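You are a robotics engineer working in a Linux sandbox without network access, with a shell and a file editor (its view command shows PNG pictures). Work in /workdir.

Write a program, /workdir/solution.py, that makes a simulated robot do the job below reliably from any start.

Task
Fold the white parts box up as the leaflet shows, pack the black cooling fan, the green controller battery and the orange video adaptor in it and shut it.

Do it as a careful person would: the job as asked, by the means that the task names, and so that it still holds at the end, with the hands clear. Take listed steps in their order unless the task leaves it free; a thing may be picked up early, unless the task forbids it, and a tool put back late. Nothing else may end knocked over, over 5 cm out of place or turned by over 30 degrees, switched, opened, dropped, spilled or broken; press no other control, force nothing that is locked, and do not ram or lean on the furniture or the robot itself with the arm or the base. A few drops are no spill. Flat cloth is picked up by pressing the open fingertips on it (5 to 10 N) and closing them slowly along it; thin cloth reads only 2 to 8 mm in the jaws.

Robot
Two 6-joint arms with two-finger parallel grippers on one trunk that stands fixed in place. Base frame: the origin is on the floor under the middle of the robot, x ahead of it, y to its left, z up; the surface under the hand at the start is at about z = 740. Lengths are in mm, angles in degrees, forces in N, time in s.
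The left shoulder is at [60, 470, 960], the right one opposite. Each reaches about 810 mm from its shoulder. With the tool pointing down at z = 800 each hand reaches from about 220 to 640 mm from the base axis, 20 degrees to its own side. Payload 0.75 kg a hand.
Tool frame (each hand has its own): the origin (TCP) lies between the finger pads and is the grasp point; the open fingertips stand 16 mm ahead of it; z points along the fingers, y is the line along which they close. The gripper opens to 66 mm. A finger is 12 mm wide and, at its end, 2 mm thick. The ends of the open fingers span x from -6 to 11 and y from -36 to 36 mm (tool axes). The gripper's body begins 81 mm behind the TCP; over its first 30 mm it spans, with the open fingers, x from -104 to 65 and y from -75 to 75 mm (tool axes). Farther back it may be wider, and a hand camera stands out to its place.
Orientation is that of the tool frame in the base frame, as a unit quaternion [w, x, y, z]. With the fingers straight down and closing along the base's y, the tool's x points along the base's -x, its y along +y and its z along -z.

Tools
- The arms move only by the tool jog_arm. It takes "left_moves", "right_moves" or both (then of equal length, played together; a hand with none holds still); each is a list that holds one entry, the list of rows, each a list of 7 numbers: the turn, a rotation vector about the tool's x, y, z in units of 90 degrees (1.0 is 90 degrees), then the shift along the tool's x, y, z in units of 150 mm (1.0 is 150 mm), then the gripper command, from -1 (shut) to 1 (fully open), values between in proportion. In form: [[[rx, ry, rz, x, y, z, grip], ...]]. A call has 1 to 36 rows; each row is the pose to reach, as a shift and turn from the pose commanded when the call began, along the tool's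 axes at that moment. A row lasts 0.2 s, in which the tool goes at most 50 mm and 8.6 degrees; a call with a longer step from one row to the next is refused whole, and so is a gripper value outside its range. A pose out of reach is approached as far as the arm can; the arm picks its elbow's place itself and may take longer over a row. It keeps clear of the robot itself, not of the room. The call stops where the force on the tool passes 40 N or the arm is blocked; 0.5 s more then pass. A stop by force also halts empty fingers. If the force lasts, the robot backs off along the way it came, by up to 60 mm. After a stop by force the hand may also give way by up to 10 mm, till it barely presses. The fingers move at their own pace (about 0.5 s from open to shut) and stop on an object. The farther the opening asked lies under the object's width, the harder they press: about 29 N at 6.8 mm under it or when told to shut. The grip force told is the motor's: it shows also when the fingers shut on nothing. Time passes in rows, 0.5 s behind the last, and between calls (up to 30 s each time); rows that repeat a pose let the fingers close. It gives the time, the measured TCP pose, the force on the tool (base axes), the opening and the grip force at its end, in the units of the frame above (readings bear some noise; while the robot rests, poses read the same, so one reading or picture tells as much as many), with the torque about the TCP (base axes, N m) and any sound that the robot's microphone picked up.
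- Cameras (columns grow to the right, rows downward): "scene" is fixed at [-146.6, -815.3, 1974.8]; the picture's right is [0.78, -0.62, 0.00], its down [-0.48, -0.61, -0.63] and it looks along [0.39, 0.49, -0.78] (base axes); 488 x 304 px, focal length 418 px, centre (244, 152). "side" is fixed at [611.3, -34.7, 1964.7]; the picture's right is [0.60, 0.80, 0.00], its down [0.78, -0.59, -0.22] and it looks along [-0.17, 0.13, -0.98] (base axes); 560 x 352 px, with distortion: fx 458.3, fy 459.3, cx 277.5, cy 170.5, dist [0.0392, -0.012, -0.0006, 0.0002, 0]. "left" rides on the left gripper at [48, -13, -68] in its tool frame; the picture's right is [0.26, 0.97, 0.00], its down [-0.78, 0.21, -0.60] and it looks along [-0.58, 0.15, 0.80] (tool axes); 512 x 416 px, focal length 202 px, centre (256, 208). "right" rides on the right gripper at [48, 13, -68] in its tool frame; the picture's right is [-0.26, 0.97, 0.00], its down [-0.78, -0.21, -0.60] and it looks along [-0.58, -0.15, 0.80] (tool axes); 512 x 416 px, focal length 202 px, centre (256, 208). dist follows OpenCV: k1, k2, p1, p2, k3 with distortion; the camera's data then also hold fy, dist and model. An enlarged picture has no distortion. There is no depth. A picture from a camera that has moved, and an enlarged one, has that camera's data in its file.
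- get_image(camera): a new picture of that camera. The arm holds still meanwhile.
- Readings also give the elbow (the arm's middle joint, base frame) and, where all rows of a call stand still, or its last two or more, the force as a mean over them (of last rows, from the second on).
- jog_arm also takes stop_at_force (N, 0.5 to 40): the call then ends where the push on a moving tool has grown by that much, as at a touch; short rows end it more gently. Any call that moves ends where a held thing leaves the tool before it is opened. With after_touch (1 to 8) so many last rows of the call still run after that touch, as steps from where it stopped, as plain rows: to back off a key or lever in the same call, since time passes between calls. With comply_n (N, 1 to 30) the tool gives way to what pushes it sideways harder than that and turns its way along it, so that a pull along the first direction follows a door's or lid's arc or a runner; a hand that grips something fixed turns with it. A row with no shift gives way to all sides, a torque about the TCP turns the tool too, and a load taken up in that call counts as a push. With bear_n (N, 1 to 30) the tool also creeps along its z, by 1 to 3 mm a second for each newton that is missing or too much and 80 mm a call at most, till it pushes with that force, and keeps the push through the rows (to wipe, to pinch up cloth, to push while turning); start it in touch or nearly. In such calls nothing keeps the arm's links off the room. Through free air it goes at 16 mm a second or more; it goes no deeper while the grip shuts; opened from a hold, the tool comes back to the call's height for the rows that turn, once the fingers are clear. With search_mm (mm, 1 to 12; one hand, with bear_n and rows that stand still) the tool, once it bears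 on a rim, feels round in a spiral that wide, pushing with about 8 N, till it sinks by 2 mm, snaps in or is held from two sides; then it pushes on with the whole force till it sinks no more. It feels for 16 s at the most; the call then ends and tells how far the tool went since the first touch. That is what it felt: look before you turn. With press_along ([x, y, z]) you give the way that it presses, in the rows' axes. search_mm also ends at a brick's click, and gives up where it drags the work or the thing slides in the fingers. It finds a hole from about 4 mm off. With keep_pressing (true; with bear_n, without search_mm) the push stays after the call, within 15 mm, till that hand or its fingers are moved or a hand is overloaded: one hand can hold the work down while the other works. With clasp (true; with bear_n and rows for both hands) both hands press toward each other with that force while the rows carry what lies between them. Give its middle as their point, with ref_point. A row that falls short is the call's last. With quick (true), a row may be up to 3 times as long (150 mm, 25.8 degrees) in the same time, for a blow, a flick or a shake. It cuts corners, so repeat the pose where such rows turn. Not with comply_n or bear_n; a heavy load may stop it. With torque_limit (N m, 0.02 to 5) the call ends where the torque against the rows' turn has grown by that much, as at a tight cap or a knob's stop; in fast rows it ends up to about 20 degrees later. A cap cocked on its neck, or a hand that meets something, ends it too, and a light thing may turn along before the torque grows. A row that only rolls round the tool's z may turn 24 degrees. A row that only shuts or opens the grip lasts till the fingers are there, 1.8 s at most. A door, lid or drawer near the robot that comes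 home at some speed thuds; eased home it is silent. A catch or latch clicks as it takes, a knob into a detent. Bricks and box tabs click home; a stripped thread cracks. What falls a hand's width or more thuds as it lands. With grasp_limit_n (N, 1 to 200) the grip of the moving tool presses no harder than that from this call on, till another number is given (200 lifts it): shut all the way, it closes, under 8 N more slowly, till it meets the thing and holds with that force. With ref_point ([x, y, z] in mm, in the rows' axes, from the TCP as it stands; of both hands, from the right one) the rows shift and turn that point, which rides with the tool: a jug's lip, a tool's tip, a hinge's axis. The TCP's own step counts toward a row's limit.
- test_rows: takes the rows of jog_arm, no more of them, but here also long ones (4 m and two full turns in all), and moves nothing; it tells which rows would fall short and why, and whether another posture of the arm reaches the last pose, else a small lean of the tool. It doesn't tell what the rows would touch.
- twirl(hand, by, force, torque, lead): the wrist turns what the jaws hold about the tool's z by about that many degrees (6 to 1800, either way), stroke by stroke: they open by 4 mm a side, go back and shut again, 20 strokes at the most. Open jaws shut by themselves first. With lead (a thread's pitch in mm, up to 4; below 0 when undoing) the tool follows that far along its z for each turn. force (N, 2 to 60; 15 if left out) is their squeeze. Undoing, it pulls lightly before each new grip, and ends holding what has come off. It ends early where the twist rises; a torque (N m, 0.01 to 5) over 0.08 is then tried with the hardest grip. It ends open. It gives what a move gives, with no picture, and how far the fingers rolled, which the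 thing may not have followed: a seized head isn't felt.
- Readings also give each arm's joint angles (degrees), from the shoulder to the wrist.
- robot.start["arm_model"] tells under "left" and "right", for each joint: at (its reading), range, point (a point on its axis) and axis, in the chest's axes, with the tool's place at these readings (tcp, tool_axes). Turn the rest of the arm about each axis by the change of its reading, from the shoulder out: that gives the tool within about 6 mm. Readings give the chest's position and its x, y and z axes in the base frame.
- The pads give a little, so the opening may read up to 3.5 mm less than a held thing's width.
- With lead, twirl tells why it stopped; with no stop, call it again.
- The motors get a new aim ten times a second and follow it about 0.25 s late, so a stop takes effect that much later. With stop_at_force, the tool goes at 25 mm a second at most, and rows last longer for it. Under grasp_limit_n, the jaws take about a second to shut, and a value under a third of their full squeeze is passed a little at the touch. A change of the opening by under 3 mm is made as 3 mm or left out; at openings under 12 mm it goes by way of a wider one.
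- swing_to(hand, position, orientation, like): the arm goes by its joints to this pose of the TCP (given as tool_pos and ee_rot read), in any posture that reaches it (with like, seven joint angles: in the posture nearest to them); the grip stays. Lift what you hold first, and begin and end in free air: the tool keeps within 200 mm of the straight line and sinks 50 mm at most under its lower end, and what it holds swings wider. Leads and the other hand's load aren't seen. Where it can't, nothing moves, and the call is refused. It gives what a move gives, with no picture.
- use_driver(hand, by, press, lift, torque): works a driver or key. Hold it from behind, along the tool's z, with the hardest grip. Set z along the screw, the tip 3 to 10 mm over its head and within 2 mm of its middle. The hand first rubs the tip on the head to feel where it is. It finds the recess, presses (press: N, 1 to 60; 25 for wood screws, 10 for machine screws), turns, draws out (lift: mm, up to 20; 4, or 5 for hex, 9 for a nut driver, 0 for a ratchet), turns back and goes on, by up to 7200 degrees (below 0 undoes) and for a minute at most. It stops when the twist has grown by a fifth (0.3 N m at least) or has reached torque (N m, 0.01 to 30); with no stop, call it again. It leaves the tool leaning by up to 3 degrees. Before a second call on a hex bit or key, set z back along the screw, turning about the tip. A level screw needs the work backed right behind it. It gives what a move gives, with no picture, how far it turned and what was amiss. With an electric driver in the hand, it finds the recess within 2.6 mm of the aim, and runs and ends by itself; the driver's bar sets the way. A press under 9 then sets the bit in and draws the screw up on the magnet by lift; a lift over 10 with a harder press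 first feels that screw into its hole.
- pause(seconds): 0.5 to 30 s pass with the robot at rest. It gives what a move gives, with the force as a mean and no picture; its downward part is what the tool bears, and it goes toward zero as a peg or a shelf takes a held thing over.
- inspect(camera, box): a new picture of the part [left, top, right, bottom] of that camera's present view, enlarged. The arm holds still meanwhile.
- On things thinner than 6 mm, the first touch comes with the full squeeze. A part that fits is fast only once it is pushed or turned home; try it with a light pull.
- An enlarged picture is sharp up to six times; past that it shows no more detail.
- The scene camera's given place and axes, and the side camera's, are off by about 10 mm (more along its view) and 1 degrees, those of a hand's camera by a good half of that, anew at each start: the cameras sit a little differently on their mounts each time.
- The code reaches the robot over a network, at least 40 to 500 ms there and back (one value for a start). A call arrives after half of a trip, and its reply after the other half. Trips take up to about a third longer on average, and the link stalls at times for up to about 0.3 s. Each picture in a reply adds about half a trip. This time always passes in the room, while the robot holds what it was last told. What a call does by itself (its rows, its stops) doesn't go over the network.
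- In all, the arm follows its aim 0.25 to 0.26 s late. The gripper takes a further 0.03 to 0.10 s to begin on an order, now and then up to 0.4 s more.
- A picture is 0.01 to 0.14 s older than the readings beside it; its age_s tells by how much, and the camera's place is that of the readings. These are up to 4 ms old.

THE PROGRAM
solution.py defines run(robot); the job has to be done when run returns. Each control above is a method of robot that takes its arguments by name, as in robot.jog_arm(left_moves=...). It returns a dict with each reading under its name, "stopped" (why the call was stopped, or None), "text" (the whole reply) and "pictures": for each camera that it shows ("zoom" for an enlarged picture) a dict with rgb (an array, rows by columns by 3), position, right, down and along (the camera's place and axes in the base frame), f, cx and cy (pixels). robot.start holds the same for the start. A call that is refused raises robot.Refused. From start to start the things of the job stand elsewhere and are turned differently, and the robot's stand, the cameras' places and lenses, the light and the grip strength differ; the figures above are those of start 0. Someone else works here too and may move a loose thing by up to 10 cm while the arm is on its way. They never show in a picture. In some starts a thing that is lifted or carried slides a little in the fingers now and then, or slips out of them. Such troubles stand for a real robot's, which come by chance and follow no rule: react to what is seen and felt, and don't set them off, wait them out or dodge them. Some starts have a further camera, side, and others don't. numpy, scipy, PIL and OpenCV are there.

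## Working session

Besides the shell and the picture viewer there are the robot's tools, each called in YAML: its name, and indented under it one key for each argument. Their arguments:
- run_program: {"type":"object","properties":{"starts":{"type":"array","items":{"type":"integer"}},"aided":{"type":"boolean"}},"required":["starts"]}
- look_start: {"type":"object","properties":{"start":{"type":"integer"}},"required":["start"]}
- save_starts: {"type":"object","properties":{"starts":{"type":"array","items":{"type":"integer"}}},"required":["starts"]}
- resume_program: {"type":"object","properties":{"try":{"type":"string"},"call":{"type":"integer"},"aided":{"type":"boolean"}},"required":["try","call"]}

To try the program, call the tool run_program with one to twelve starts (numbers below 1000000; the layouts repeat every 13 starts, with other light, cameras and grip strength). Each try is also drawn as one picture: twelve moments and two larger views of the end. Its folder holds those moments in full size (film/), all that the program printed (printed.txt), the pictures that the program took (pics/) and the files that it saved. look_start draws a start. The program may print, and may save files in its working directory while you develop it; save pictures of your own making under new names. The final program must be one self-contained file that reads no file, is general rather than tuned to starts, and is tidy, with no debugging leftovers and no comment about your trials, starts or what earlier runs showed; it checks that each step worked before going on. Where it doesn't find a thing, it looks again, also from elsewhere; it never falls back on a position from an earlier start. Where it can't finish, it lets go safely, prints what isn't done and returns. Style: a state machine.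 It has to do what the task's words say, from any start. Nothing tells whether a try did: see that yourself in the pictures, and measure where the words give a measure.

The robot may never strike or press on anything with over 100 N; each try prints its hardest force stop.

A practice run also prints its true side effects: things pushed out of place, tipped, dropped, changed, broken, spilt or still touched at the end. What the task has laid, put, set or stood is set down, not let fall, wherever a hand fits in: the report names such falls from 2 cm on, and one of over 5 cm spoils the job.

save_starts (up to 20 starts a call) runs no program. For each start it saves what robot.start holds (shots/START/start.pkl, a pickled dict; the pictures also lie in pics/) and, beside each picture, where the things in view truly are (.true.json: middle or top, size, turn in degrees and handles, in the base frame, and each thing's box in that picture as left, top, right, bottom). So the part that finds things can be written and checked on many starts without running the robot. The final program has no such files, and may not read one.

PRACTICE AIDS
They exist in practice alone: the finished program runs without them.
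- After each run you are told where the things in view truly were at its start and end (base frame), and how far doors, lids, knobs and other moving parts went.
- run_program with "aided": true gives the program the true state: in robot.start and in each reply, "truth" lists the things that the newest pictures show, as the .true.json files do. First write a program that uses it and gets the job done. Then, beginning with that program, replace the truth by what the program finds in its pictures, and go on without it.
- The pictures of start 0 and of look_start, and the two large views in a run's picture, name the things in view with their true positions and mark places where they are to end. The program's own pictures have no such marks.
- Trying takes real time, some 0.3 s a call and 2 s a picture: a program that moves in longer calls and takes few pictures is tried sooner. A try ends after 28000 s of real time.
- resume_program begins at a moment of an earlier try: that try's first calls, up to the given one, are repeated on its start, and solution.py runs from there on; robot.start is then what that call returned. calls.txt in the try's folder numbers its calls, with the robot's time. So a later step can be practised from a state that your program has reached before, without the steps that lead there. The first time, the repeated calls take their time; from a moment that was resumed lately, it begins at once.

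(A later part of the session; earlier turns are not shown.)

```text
start 10: the program ran to its end; ended at 1863 s after 645 calls; force stops 0; side effects: none; picture: runs/098_start10/film.png
truly, at the start (base frame, mm): white parts box middle [524.0, 217.0, 741.0], turned 15.0 degrees; black cooling fan middle [529.0, -228.0, 748.0], turned 99.0 degrees; white parts box inside top [524.0, 218.0, 743.0], turned 15.0 degrees; green controller battery middle [368.0, -110.0, 748.0], turned -175.0 degrees; orange video adaptor middle [650.0, -188.0, 748.0], turned 102.0 degrees; white parts box left side middle [419.0, 188.0, 741.0], turned to 0.0 degrees (shut 90.0, open 0.0); white parts box left front ear middle [446.0, 90.0, 741.0], turned to -0.0 degrees (shut 90.0, open 0.0); white parts box left back ear middle [393.0, 283.0, 741.0], turned to 0.0 degrees (shut 90.0, open 0.0); green test plug middle [415.0, -338.0, 745.0], turned 90.0 degrees; white parts box front wall middle [551.0, 121.0, 741.0], turned to -0.0 degrees (shut 90.0, open 0.0); white parts box wall top middle [557.0, 96.0, 741.0], turned to 0.0 degrees (shut 90.0, open 0.0); white parts box inner wall middle [564.0, 71.0, 741.0], turned to 0.0 degrees (shut 90.0, open 0.0); red test plug middle [445.0, -362.0, 745.0], turned 90.0 degrees; white parts box back wall middle [498.0, 312.0, 741.0], turned to 0.0 degrees (shut 90.0, open 0.0); white test plug middle [505.0, -346.0, 745.0], turned 90.0 degrees; white parts box left lid wing middle [377.0, 380.0, 741.0], turned to 0.0 degrees (shut 90.0, open 0.0)
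truly, at the end (base frame, mm): white parts box middle [359.0, -9.0, 741.0], turned 2.0 degrees; black cooling fan middle [350.0, -37.0, 751.0], turned 91.0 degrees; white parts box inside top [358.0, -7.0, 743.0], turned 2.0 degrees; green controller battery middle [327.0, 24.0, 751.0], turned -88.0 degrees; orange video adaptor middle [390.0, 28.0, 751.0], turned 91.0 degrees; red test plug middle [445.0, -362.0, 745.0], turned 90.0 degrees; green test plug middle [415.0, -338.0, 745.0], turned 90.0 degrees; yellow test plug middle [475.0, -354.0, 745.0], turned 90.0 degrees; white test plug middle [505.0, -346.0, 745.0], turned 90.0 degrees; black test plug middle [535.0, -338.0, 745.0], turned 90.0 degrees; blue test plug middle [565.0, -362.0, 745.0], turned 90.0 degrees; orange test plug middle [595.0, -354.0, 745.0], turned 90.0 degrees
truly, parts that move: white parts box left side turns from 90 (shut) to 0 (open) degrees: 0 at the start, 0 to 143 on the way, 89.5 at the end; white parts box left front ear turns from 90 (shut) to 0 (open) degrees: -0 at the start, -19.1 to 142.6 on the way, 89.6 at the end; white parts box left back ear turns from 90 (shut) to 0 (open) degrees: 0 at the start, -19 to 144 on the way, 89.5 at the end; white parts box front wall turns from 90 (shut) to 0 (open) degrees: -0 at the start, -0.3 to 97.2 on the way, 89.5 at the end; white parts box wall top turns from 90 (shut) to 0 (open) degrees: 0 at the start, -0.2 to 81.3 on the way, 78.4 at the end; white parts box inner wall turns from 90 (shut) to 0 (open) degrees: 0 at the start, -0.3 to 144.8 on the way, 100.5 at the end; white parts box back wall turns from 90 (shut) to 0 (open) degrees: 0 at the start, -0.6 to 90.6 on the way, 87.3 at the end; white parts box left lid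 wing turns from 90 (shut) to 0 (open) degrees: 0 at the start, 0 to 148.9 on the way, 87.6 at the end

start 11: the program ran to its end; ended at 1521 s after 653 calls; force stops 3, the hardest at 40 N; side effects: none; picture: runs/098_start11/film.png
truly, at the start (base frame, mm): white parts box middle [409.0, 289.0, 741.0], turned 160.0 degrees; black cooling fan middle [467.0, -140.0, 748.0], turned 143.0 degrees; white parts box inside top [408.0, 288.0, 743.0], turned 160.0 degrees; green controller battery middle [550.0, -66.0, 748.0], turned 37.0 degrees; orange video adaptor middle [574.0, -245.0, 748.0], turned -19.0 degrees; white parts box back wall middle [375.0, 196.0, 741.0], turned to -0.0 degrees (shut 90.0, open 0.0); white parts box left back ear middle [478.0, 160.0, 741.0], turned to 0.0 degrees (shut 90.0, open 0.0); white parts box left side middle [512.0, 252.0, 741.0], turned to 0.0 degrees (shut 90.0, open 0.0); white parts box lid middle [344.0, 107.0, 741.0], turned to 0.0 degrees (shut 90.0, open 0.0); white parts box right back ear middle [273.0, 233.0, 741.0], turned to 0.0 degrees (shut 90.0, open 0.0); white parts box right side middle [306.0, 326.0, 741.0], turned to 0.0 degrees (shut 90.0, open 0.0); white parts box left lid wing middle [436.0, 71.0, 741.0], turned to 0.0 degrees (shut 90.0, open 0.0); white parts box lid flap middle [313.0, 23.0, 741.0], turned to 0.0 degrees (shut 90.0, open 0.0); white parts box front wall middle [443.0, 383.0, 741.0], turned to -0.0 degrees (shut 90.0, open 0.0); white parts box left front ear middle [546.0, 348.0, 741.0], turned to -0.0 degrees (shut 90.0, open 0.0); white parts box right lid wing middle [249.0, 138.0, 741.0], turned to 0.0 degrees (shut 90.0, open 0.0)
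truly, at the end (base frame, mm): white parts box middle [370.0, 64.0, 742.0], turned -61.0 degrees; black cooling fan middle [467.0, -140.0, 748.0], turned 143.0 degrees; white parts box inside top [372.0, 65.0, 743.0], turned -61.0 degrees; green controller battery middle [550.0, -66.0, 748.0], turned 37.0 degrees; orange video adaptor middle [574.0, -245.0, 748.0], turned -19.0 degrees; red test plug middle [445.0, -362.0, 745.0], turned 90.0 degrees; green test plug middle [415.0, -338.0, 745.0], turned 90.0 degrees; yellow test plug middle [475.0, -354.0, 745.0], turned 90.0 degrees; white test plug middle [505.0, -346.0, 745.0], turned 90.0 degrees; black test plug middle [535.0, -338.0, 745.0], turned 90.0 degrees; blue test plug middle [565.0, -362.0, 745.0], turned 90.0 degrees; orange test plug middle [595.0, -354.0, 745.0], turned 90.0 degrees; white parts box left lid wing middle [495.0, 245.0, 742.0], turned to 0.8 degrees (shut 90.0, open 0.0)
truly, parts that move: white parts box back wall turns from 90 (shut) to 0 (open) degrees: -0 at the start, -1.2 to 2.9 on the way, 0 at the end; white parts box left back ear turns from 90 (shut) to 0 (open) degrees: 0 at the start, -27.9 to 145.7 on the way, 80.7 at the end; white parts box left side turns from 90 (shut) to 0 (open) degrees: 0 at the start, 0 to 146.3 on the way, 84.7 at the end; white parts box lid turns from 90 (shut) to 0 (open) degrees: 0 at the start, -0.3 to 2.7 on the way, -0 at the end; white parts box right back ear turns from 90 (shut) to 0 (open) degrees: 0 at the start, -28.9 to 145.6 on the way, 81.9 at the end; white parts box right side turns from 90 (shut) to 0 (open) degrees: 0 at the start, 0 to 147.1 on the way, 86.2 at the end; white parts box left lid wing turns from 90 (shut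) to 0 (open) degrees: 0 at the start, 0 to 0.8 on the way, 0.8 at the end; white parts box lid flap turns from 90 (shut) to 0 (open) degrees: 0 at the start, 0 to 0.3 on the way, 0.3 at the end
Not done: stopped while rolling the inner wall in: rolling the wall in did not work in 3 tries

start 12: the program ran to its end; ended at 1956 s after 690 calls; force stops 3, the hardest at 40 N; side effects: none; picture: runs/098_start12/film.png
truly, at the start (base frame, mm): white parts box middle [437.0, 334.0, 741.0], turned 157.0 degrees; black cooling fan middle [386.0, -158.0, 748.0], turned 108.0 degrees; white parts box inside top [437.0, 333.0, 743.0], turned 157.0 degrees; green controller battery middle [338.0, -29.0, 748.0], turned -59.0 degrees; orange video adaptor middle [622.0, -200.0, 748.0], turned -114.0 degrees; white parts box right lid wing middle [269.0, 193.0, 741.0], turned to 0.0 degrees (shut 90.0, open 0.0); white parts box lid middle [361.0, 157.0, 741.0], turned to 0.0 degrees (shut 90.0, open 0.0); white parts box lid flap middle [326.0, 75.0, 741.0], turned to 0.0 degrees (shut 90.0, open 0.0); white parts box back wall middle [398.0, 243.0, 741.0], turned to -0.0 degrees (shut 90.0, open 0.0); white parts box right back ear middle [298.0, 287.0, 741.0], turned to 0.0 degrees (shut 90.0, open 0.0); white parts box left lid wing middle [451.0, 115.0, 741.0], turned to 0.0 degrees (shut 90.0, open 0.0); white parts box left back ear middle [499.0, 201.0, 741.0], turned to 0.0 degrees (shut 90.0, open 0.0); white parts box right side middle [337.0, 377.0, 741.0], turned to 0.0 degrees (shut 90.0, open 0.0); white parts box left side middle [538.0, 291.0, 741.0], turned to 0.0 degrees (shut 90.0, open 0.0); yellow test plug middle [475.0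, -304.0, 745.0], turned 90.0 degrees; white parts box front wall middle [477.0, 426.0, 741.0], turned to -0.0 degrees (shut 90.0, open 0.0)
truly, at the end (base frame, mm): white parts box middle [408.0, 157.0, 742.0], turned -88.0 degrees; black cooling fan middle [386.0, -158.0, 748.0], turned 108.0 degrees; white parts box inside top [409.0, 157.0, 743.0], turned -88.0 degrees; green controller battery middle [370.0, -332.0, 748.0], turned -90.0 degrees; orange video adaptor middle [327.0, -261.0, 748.0], turned -89.0 degrees; red test plug middle [445.0, -312.0, 745.0], turned 90.0 degrees; green test plug middle [415.0, -288.0, 745.0], turned 90.0 degrees; white parts box left side middle [404.0, 245.0, 764.0], turned to 86.3 degrees (shut 90.0, open 0.0); yellow test plug middle [475.0, -304.0, 745.0], turned 90.0 degrees; white parts box left front ear middle [330.0, 214.0, 766.0], turned to 84.5 degrees (shut 90.0, open 0.0); white test plug middle [505.0, -296.0, 745.0], turned 90.0 degrees; white parts box left back ear middle [482.0, 222.0, 766.0], turned to 82.5 degrees (shut 90.0, open 0.0); black test plug middle [535.0, -288.0, 745.0], turned 90.0 degrees; blue test plug middle [565.0, -312.0, 745.0], turned 90.0 degrees; white parts box inner wall middle [325.0, 154.0, 791.0], turned to 72.3 degrees (shut 90.0, open 0.0); white parts box wall top middle [304.0, 153.0, 781.0], turned to 37.8 degrees (shut 90.0, open 0.0)
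truly, parts that move: white parts box right lid wing turns from 90 (shut) to 0 (open) degrees: 0 at the start, 0 to 1.4 on the way, 1.4 at the end; white parts box lid turns from 90 (shut) to 0 (open) degrees: 0 at the start, -0.2 to 0.6 on the way, -0.2 at the end; white parts box lid flap turns from 90 (shut) to 0 (open) degrees: 0 at the start, 0 to 0.5 on the way, 0.5 at the end; white parts box back wall turns from 90 (shut) to 0 (open) degrees: -0 at the start, -1.1 to 3 on the way, -0 at the end; white parts box right back ear turns from 90 (shut) to 0 (open) degrees: 0 at the start, -9.1 to 142.4 on the way, 79.7 at the end; white parts box left lid wing turns from 90 (shut) to 0 (open) degrees: 0 at the start, 0 to 0.5 on the way, 0.4 at the end; white parts box left back ear turns from 90 (shut) to 0 (open) degrees: 0 at the start, -27.9 to 146.7 on the way, 82.5 at the end; white parts box right side turns from 90 (shut) to 0 (open) degrees: 0 at the start, 0 to 140.5 on the way, 83.2 at the end
Not done: stopped while rolling the inner wall in: rolling the wall in did not work in 3 tries
```

```bash
cd /workdir; for s in 5 11 7; do echo == $s; awk '/--- roll/{f=1} f' runs/098_start$s/log.txt | grep -v -E "hov|items|squared|left the tool" | sed -e 's/  */ /g; s/\[ /[/g; s/, 74[012]\]/]/; s/front ear/fe/g; s/back ear/be/g' | cut -c1-165 | head -15; done
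```

```text
== 5
928s #300 --- roll: [370, 21] -10 side-=82 fe-=80 front=50
957s #309 held: [369, 20] -9 | l e[0.7 1.3 -0.7] F[-5 4 16] w0.0 g25.7
983s #321 pinched: [370, 20] -9 fe+=90 fe-=90 front=91 top=47 inner=124 | r e[-3.7 4.1 2.2] F[-1 -3 3] w11.6 g17.1 || e[1.4 2. -0.6] F[-2 4 17]
998s #331 held: [369, 23] -9 side+=88 side-=88 top=56 inner=121 | l e[-1.6 1.9 -0.4] F[4 -5 13] w0.0 g26.5 || e[-3.9 5.4 2. ] F[0 0 1]
999s #332 pressed 20: [369, 23] -9 | l e[-1.7 2.2 -1.1] F[4 -6 18] w0.0 g26.2 || e[-3.9 5.4 2. ] F[0 -1 2]
1001s #333 eased: [369, 23] -9 top=60 inner=113 | r e[-5. 4.6 -0.4] F[-8 -12 4] w12.2 g2.2 || e[-1.7 2.4 -1.4] F[4 -5 18]
1002s #334 eased: [369, 24] -9 inner=118 | r e[-4.7 6.5 -0.6] F[9 12 1] w8.9 g7.0 || e[-1.6 2.6 -1.4] F[3 -5 17]
1004s #336 pressed 26: [369, 24] -9 | l e[-1.7 2.5 -1.3] F[1 1 25] w0.0 g26.3 || e[-4.7 6.5 -0.6] F[8 8 0]
1006s #337 eased: [369, 24] -9 inner=112 | r e[-6.5 5.2 -1.4] F[-10 -10 2] w13.0 g0.3 || e[-1.8 2.6 -1.4] F[1 2 25]
1007s #338 eased: [369, 24] -8 top=62 inner=117 | r e[-6. 7.3 -0.2] F[5 5 -1] w8.6 g8.5 || e[-1.7 3.1 -1.7] F[1 1 25]
1021s #349 held: [373, 22, 744] -9 t1 top=60 inner=119 | l e[0.3 -0.9 -0.9] F[-1 2 11] w0.0 g26.9 || e[-2.9 4.7 2.5] F[3 3 0]
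1023s #351 pressed 20: [373, 22, 743] -9 t1 | l e[0.2 -1.1 -0.9] F[1 0 20] w0.0 g26.5 || e[-3.3 4.7 2.2] F[3 3 0]
1025s #352 eased: [373, 23] -9 top=62 inner=113 | r e[-6.4 5. -0.7] F[-8 -10 2] w11.6 g1.6 || e[1. -1. -1.4] F[1 1 17]
1026s #353 eased: [372, 23] -9 inner=118 | r e[-5.9 7. 0.6] F[9 11 1] w8.4 g20.1 || e[1.2 -1.1 -1.5] F[0 1 18]
1030s #356 pressed 26: [372, 23] -9 | l e[1.1 -1.1 -1.5] F[2 -1 24] w0.0 g26.8 || e[-5.9 7. 0.6] F[8 10 0]
== 11
893s #307 --- roll: [346, 18] -16 side-=84 fe-=82 front=46
914s see #315 n306 0.79 d[1.4 -1.1] 0.4 front=46-6 inner=80+8 
931s #320 held: [345, 17] -16 | l e[-0.1 -0.1 -1.7] F[-2 0 12] w0.0 g25.5
952s #332 pinched: [346, 18] -16 side+=89 fe+=90 fe-=90 front=91 top=39 inner=128 | r e[-2. 5.1 2.7] F[7 9 3] w12.7 g18.9 || e[1. 1.3 -1.9] F[-1 2 14]
963s #339 held: [346, 20] -16 side-=89 top=50 inner=124 | l e[-0.4 -0.2 -1.3] F[2 -4 13] w0.0 g25.2 || e[-2.5 5. 2.2] F[3 6 0]
964s #340 pressed 20: [346, 20] -16 top=53 inner=122 | l e[-0.3 0.3 -2. ] F[2 -4 17] w0.0 g26.5 || e[-2.5 4.9 2.2] F[2 4 1]
965s #341 eased: [346, 20] -16 top=57 inner=116 | r e[-4. 3.6 -1.9] F[-7 -9 3] w13.0 g0.6 || e[-0.5 0.5 -2.3] F[1 -2 18]
967s #342 eased: [346, 20] -16 top=59 inner=120 | r e[-3.4 5.3 -2.3] F[9 13 -3] w8.6 g9.1 || e[-0.2 0.7 -2.3] F[2 -3 18]
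969s #345 pressed 26: [346, 20] -16 | l e[-0.4 1.3 -2.5] F[1 -1 26] w0.0 g27.1 || e[-3.7 5.2 -2.4] F[7 11 -4]
970s #346 eased: [346, 20] -16 inner=113 | r e[-4.2 4.4 -2.1] F[-7 -8 3] w12.7 g0.3 || e[-0.5 1.2 -2.4] F[2 -2 26]
971s #347 eased: [346, 21] -16 top=61 inner=119 | r e[-3.6 5.8 -1.8] F[6 10 0] w8.8 g5.0 || e[-0.4 1.4 -2.5] F[1 -1 27]
980s #355 held: [352, 20, 744] -19 t2 | l e[1.3 1.4 -1.6] F[1 -2 12] w0.0 g26.9 || e[-1.7 4.3 1.2] F[5 5 -2]
982s #357 pressed 20: [352, 20, 744] -19 t2 | l e[1. 1.6 -1.9] F[3 -4 18] w0.0 g26.5 || e[-2. 4.1 1.1] F[5 4 -3]
983s #358 eased: [351, 21] -19 top=59 inner=117 | r e[-3.6 3.6 -1.9] F[-5 -8 3] w11.4 g0.5 || e[1.7 1.9 -2.4] F[4 -5 18]
985s #359 eased: [351, 21] -19 inner=119 | r e[-3.3 5.4 -2.6] F[6 9 0] w8.3 g21.3 || e[1.6 2. -2.4] F[2 -2 19]
== 7
826s #290 --- roll: [381, -9] -14 side-=84 fe-=83 front=54
863s #301 held: [380, -9] -15 | l e[1.1 1.2 -1.4] F[-3 2 14] w0.0 g25.8
891s #317 pinched: [382, -8] -15 side+=89 fe+=90 fe-=90 front=91 top=42 inner=127 | r e[-3.3 5.8 1.8] F[8 9 2] w12.0 g19.7 || e[2.5 2.5 -1.8] F[1 1 14]
900s #322 held: [382, -7] -15 side-=89 top=51 inner=124 | l e[-1.9 -1.3 -1.5] F[4 -5 12] w0.0 g25.9 || e[-3.5 5.4 1.8] F[4 4 0]
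902s #323 pressed 20: [382, -7] -15 top=57 inner=121 | l e[-1.8 -0.9 -2.3] F[3 -5 18] w0.0 g27.0 || e[-3.9 4.9 1.4] F[7 7 1]
903s #324 eased: [381, -6] -14 top=61 inner=113 | r e[-5.8 5.7 -3. ] F[-3 -2 4] w12.3 g2.9 || e[-1.7 -0.5 -2.6] F[2 -3 18]
910s #329 eased: [381, -6] -14 be+=82 inner=119 | r e[-6.3 6.4 -3.1] F[0 1 -4] w9.0 g3.3 || e[-2.1 -0.3 -2.8] F[5 -10 17]
912s #332 pressed 26: [381, -6] -15 | l e[-2.2 -0.1 -2.8] F[3 -5 26] w0.0 g27.3 || e[-6.7 6.1 -3.1] F[0 1 -4]
914s #333 eased: [381, -5] -14 inner=111 | r e[-5.8 6.5 -3. ] F[-4 -5 4] w13.2 g1.7 || e[-2.1 0.1 -2.9] F[2 -5 26]
916s #334 eased: [380, -4] -14 inner=119 | r e[-5.3 8.3 -1.9] F[10 13 -2] w8.7 g6.0 || e[-2. 0.7 -2.7] F[1 -5 25]
933s #349 held: [391, -8, 748] -18 t4 | l e[0.3 0.8 -1.6] F[0 -1 16] w0.0 g27.6 || e[-1.3 3.3 1.1] F[0 -2 0]
934s #350 pressed 20: [391, -8, 748] -18 t4 | l e[0.4 0.8 -1.6] F[0 -3 17] w0.0 g27.6 || e[-1.3 3.3 1.1] F[0 -1 0]
936s #351 eased: [390, -5, 743] -18 t1 inner=116 | r e[-5.1 4.9 -4.1] F[-8 -10 2] w11.4 g1.5 || e[2.2 1.7 -2.5] F[3 -7 17]
937s #352 eased: [389, -4] -17 inner=119 | r e[-4.2 7.6 -4.4] F[11 14 -3] w8.4 g20.7 || e[2.8 2. -2.7] F[3 -7 16]
940s #355 pressed 26: [389, -4] -17 | l e[2.7 2.1 -2.9] F[2 -6 27] w0.0 g27.5 || e[-4.5 7.2 -4.4] F[9 12 -5]
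```

```bash
cd /workdir; ls; wc -l src/*; cat src/i_front.py
```

```text
__pycache__
cal
dev
old
pics
runs
shots
solution.py
src
start0
tmp
   160 src/a_geom.py
   206 src/b_box.py
   340 src/c_vision.py
   304 src/d_arm.py
    84 src/d_look.py
   122 src/e_calib.py
   255 src/f_stage.py
   223 src/g_fold.py
    65 src/h_ears.py
   208 src/i_front.py
   132 src/j_lid.py
   181 src/k_pack.py
   180 src/m_main.py
   119 src/x_dev.py
  2579 total


# ---------------------------------------------------------------- rolling the inner wall in

def on_inner(angles, along):
    """The point (outward, height) on the inner wall so far from its crease, for these angles of the front wall, its
    top and the inner wall."""
    headings = np.cumsum(angles)
    ways = np.c_[cos(headings), sin(headings)]
    return (0, CARD / 2) + vec(LENGTHS['front'], LENGTHS['top'], along) @ ways + ways[2, ::-1] * (1, -1) * CARD / 2


def front_crease(box):
    """The front wall is rolled near its far end, which leaves the near end to the other hand."""
    return Crease(box, 'front', -1, 48)


def roll_steps(box):
    """The steps that roll the inner wall in. The outer finger pushes the front wall upright and holds it; the inner
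    one takes the inner wall down behind the ears."""
    crease, steps = front_crease(box), []
    front, *rest = (box.angle[name] for name in ('front', 'top', 'inner'))

    def add(point, tilt, opening, inward=0.0, down=0.0):
        steps.append((*crease.pose(OUTER, crease.at(*point), tilt, opening), opening, -inward * crease.out - down * Z))

    def wall(angle):
        return vec(cos(angle), sin(angle)) * 38 + vec(sin(angle), 1 - cos(angle)) * CARD / 2

    for off in ((18, 45), (18, 0)):
        add(wall(front) + off, -CRANK, OPEN)
    for share in np.linspace(0, 1, 4):
        add(wall(front + (93 - front) * share), -CRANK, OPEN, 7 * share, 2 * share)
    add(wall(93), -CRANK, 42, 7, 2)
    for share in np.linspace(0, 1, 11):
        angles = vec(90, *(rest + (vec(76, 104) - rest) * share))
        point, heading = on_inner(angles, 28), angles.sum()
        off = CARD / 2 + np.interp(heading, (175, 190, 205, 220), (0, 2, 2, 0))
        across = point - (off, 24)
        tilt = np.clip(np.degrees(np.arctan2(across[1], -across[0])), -2, CRANK)
        opening = -across[0] / cos(tilt)
        add((off, point[1] - opening * sin(tilt)), -tilt, opening - 1, np.interp(heading, (165, 185, 205, 230), (6, 0, 0, 5)), 7)
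    return steps


def bear(rig, arm, force):
    """Presses down till the motors read about that force."""
    rig.go(arm, push=-force * Z)
    for _ in range(3):
        if abs(force - arm.force[2]) < 3:
            break
        arm.trim = arm.trim - arm.give(arm.goal_q)[:, 2] * np.clip(0.7 * (force - arm.force[2]), -8, 8)
        rig.go(arm)


def leaning(box, lean, hand):
    """The axes of a hand that closes across the box and leans toward the lid's side by that angle."""
    return box.axes @ frame(-Y * sin(lean) - Z * cos(lean), X * hand)


def pinning_ways(arm, spot, leans, side):
    """The ways to hold the card down there with the shut fingers."""
    return [Way(arm, None, [(vec(*spot, CARD + 4 * sin(abs(lean)) + lift), leaning(Box(0, 0, 0), lean, hand)) for lift in (0, 70)], side)
            for lean in leans for hand in (1, -1)]


def bear_on(rig, arm, tip, force):
    """Comes down on that place with the shut fingers, and presses."""
    rig.play(Path(arm).to(tip + Z * 8, grip=0, speed=80).to(tip, speed=25))
    bear(rig, arm, force)
    rig.log('held', arm)


def hold_down(rig, way, force):
    tip, axes = way.poses[0]
    rig.reach(way.arm, rig.box.at(*tip) + Z * 70, rig.box.axes @ axes)
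    bear_on(rig, way.arm, rig.box.at(*tip), force)


def let_up(rig, arm, height=70):
    arm.trim = np.zeros(6)
    rig.play(Path(arm).to(push=np.zeros(3)).by(Z * height))


def go_through(rig, arm, steps, **options):
    path = Path(arm)
    for tip, axes, opening, push in steps:
        path.to(tip, axes, grip=opening, push=push, rows=2 + int(abs(opening - path.grip) / 4))
    rig.play(path, **options)


def follow(rig, arm, steps, **options):
    """Comes down by the first two steps, and goes through the others."""
    (above, axes, opening, _), (beside, *_), *steps = steps
    rig.reach(arm, above, axes)
    rig.play(Path(arm).to(grip=opening).to(beside, speed=80))
    go_through(rig, arm, steps, **options)


def open_and_lift(rig, arm, crease):
    """Lets go of the rolled wall so that it can spring open freely if it has not caught."""
    wall = arm.at(crease.finger(OUTER, arm.opening))
    path = Path(arm).to(grip=arm.opening, push=np.zeros(3))
    path.to(*crease.pose(OUTER, wall + crease.out * 2, -8, OPEN), grip=OPEN, rows=8).wait(0.4)
    rig.play(path.by(Z * 22 + crease.out * 6).by(Z * 55 + crease.out * 14), grasp_limit_n=200)


def squaring_ways(rig, name):
    """The ways to pinch a side upright."""
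    box, u = rig.box.placed(0, 0, 0), PANELS[name][1][0]
    return [Way(arm, None, [(vec(u, v, 26 + lift), axes) for lift in (0, 50)])
            for lean, v, arm, hand in itertools.product((0, 20, -20, 30, -30), (0, 30), rig.arms, (1, -1))
            for axes in [leaning(box, lean, hand)] if clear_of_box(box, arm, box.at(u, v, 26), axes)]


def square_side(rig, name, way):
    """Sets a side upright again that has been pushed outward, so that its ear is no prop to the inner wall."""
    arm, (tip, axes) = way.arm, way.poses[0]
    rig.park(rig.other(arm))
    hover(rig, arm, rig.box.at(*tip) + Z * 50, rig.box.axes @ axes)
    upright, outward = rig.box.at(*tip), rig.box.axes[:, 0] * np.sign(tip[0]) * 26 * cos(rig.box.angle[name])
    path = Path(arm).to(grip=44).to(upright + outward, speed=80).to(upright, grip=0, rows=3).wait(0.6)
    rig.play(path.to(grip=44).wait(0.4).by(Z * 50), grasp_limit_n=200)
    rig.log('squared', arm)
    rig.box.fold(name, max(82, rig.box.angle[name]))


def seating_way(rig, lean):
    """The left hand's poses: on the lid, over it, on the way, over the wall's ridge, and on the ridge."""
    toward = rot(Z, 112) @ X
    axes = frame(-toward * sin(lean) - Z * cos(lean), toward)
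    tips = (40, 170, CARD + 2 * sin(lean)), (40, 170, 75), (-68, 70, 85), (-68, -77.5, 75), (-68, -77.5, 50)
    return Way(rig.left, None, [(vec(*tip), axes) for tip in tips], Y)


def roll_job(rig):
    """The right hand rolls the wall while the left one holds the lid down; then the left one presses the wall home."""
    steps = roll_steps(rig.box.placed(0, 0, 0))
    rolling = Way(rig.right, None, in_box_axes([steps[i] for i in (0, 1, 5, 10, 14, -1)]), -Y)
    return [[rolling], [seating_way(rig, lean) for lean in (35, 31)], *(squaring_ways(rig, name) for name in SIDES)]


def roll(rig, steps):
    """Takes the inner wall down behind the ears and holds it there lightly; tells whether it went without jamming."""
    arm = rig.right
    follow(rig, arm, steps[:-7], grasp_limit_n=200)
    for step in steps[-7:]:
        go_through(rig, arm, [step])
        if (arm.at() - arm.goal())[2] > 6:
            rig.log('jammed', arm)
            return False
    rig.log('pinched', arm)
    return arm.opening < 16


def press_home(rig, way, holding):
    """Takes the left hand from the lid to the ridge of the rolled wall, and presses there till the tabs click.
    holding: the right hand's last steps of the roll, if it holds the wall. Taken again, they draw the tabs along the
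    floor to their slots."""
    (left, right), box = rig.arms, rig.box
    before = right.at()
    let_up(rig, left)
    if holding:
        box.middle += box.axes @ (box.local(right.at())[0] - box.local(before)[0], np.clip(box.local(right.at())[1] + 73.2, -10, 10), 0)
    _, *route, ridge = (box.at(*tip) for tip, _ in way.poses)
    rig.play(Path(left).to(route[1]).to(route[2]))
    for aside, tighter in ((0, 0), (3.5, 1.5), (-3.5, 1.5), (0, 3)):
        if rig.clicks < 2:
            spot = ridge + box.axes[:, 1] * aside
            rig.go(left, spot + Z * 14, speed=80)
            rig.insist(left)
            bear_on(rig, left, spot, 14)
            for force in (20, 26):
                if rig.clicks < 2 and left.at()[2] > spot[2] - 6:
                    bear(rig, left, force)
                    rig.log(f'pressed {force}', left)
                    for tip, axes, opening, push in holding * (rig.clicks < 2):
                        go_through(rig, right, [(tip, axes, opening - tighter, push)])
                        rig.log('eased', right)
            let_up(rig, left, 16)
    rig.play(Path(left).to(route[2]).to(route[1]))


def roll_wall(rig):
    """Rolls the inner wall in over the ears and presses it till its tabs click into the floor."""
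    (left, right), (_, seating, *squaring) = rig.arms, stage(rig, roll_job(rig))
    rig.log('--- roll')
    is_open = rig.box.folded('inner') < 150
    for name, way in zip(SIDES, squaring if is_open else ()):
        square_side(rig, name, way)
    rig.park(right)
    hold_down(rig, seating, 14)
    if is_open:
        hover(rig, right, *roll_steps(rig.box)[0][:2])
        rig.clicks, rig.doubts = 0, {'front': (36, 88), 'inner': (68, 120), 'side+': (64, 92), 'side-': (64, 92)}
        steps = roll_steps(rig.box)
        if roll(rig, steps):
            with contextlib.suppress(Failed):
                press_home(rig, seating, steps[-2:])
            let_up(rig, left, 30)
        open_and_lift(rig, right, front_crease(rig.box))
    else:
        press_home(rig, seating, [])
    let_up(rig, left, 70 * bool(np.any(left.push)))
    rig.park(left)
    if rig.clicks >= 2:
        rig.box, rig.doubts = rig.box.rolled(), {}
    survey(rig, right)
```

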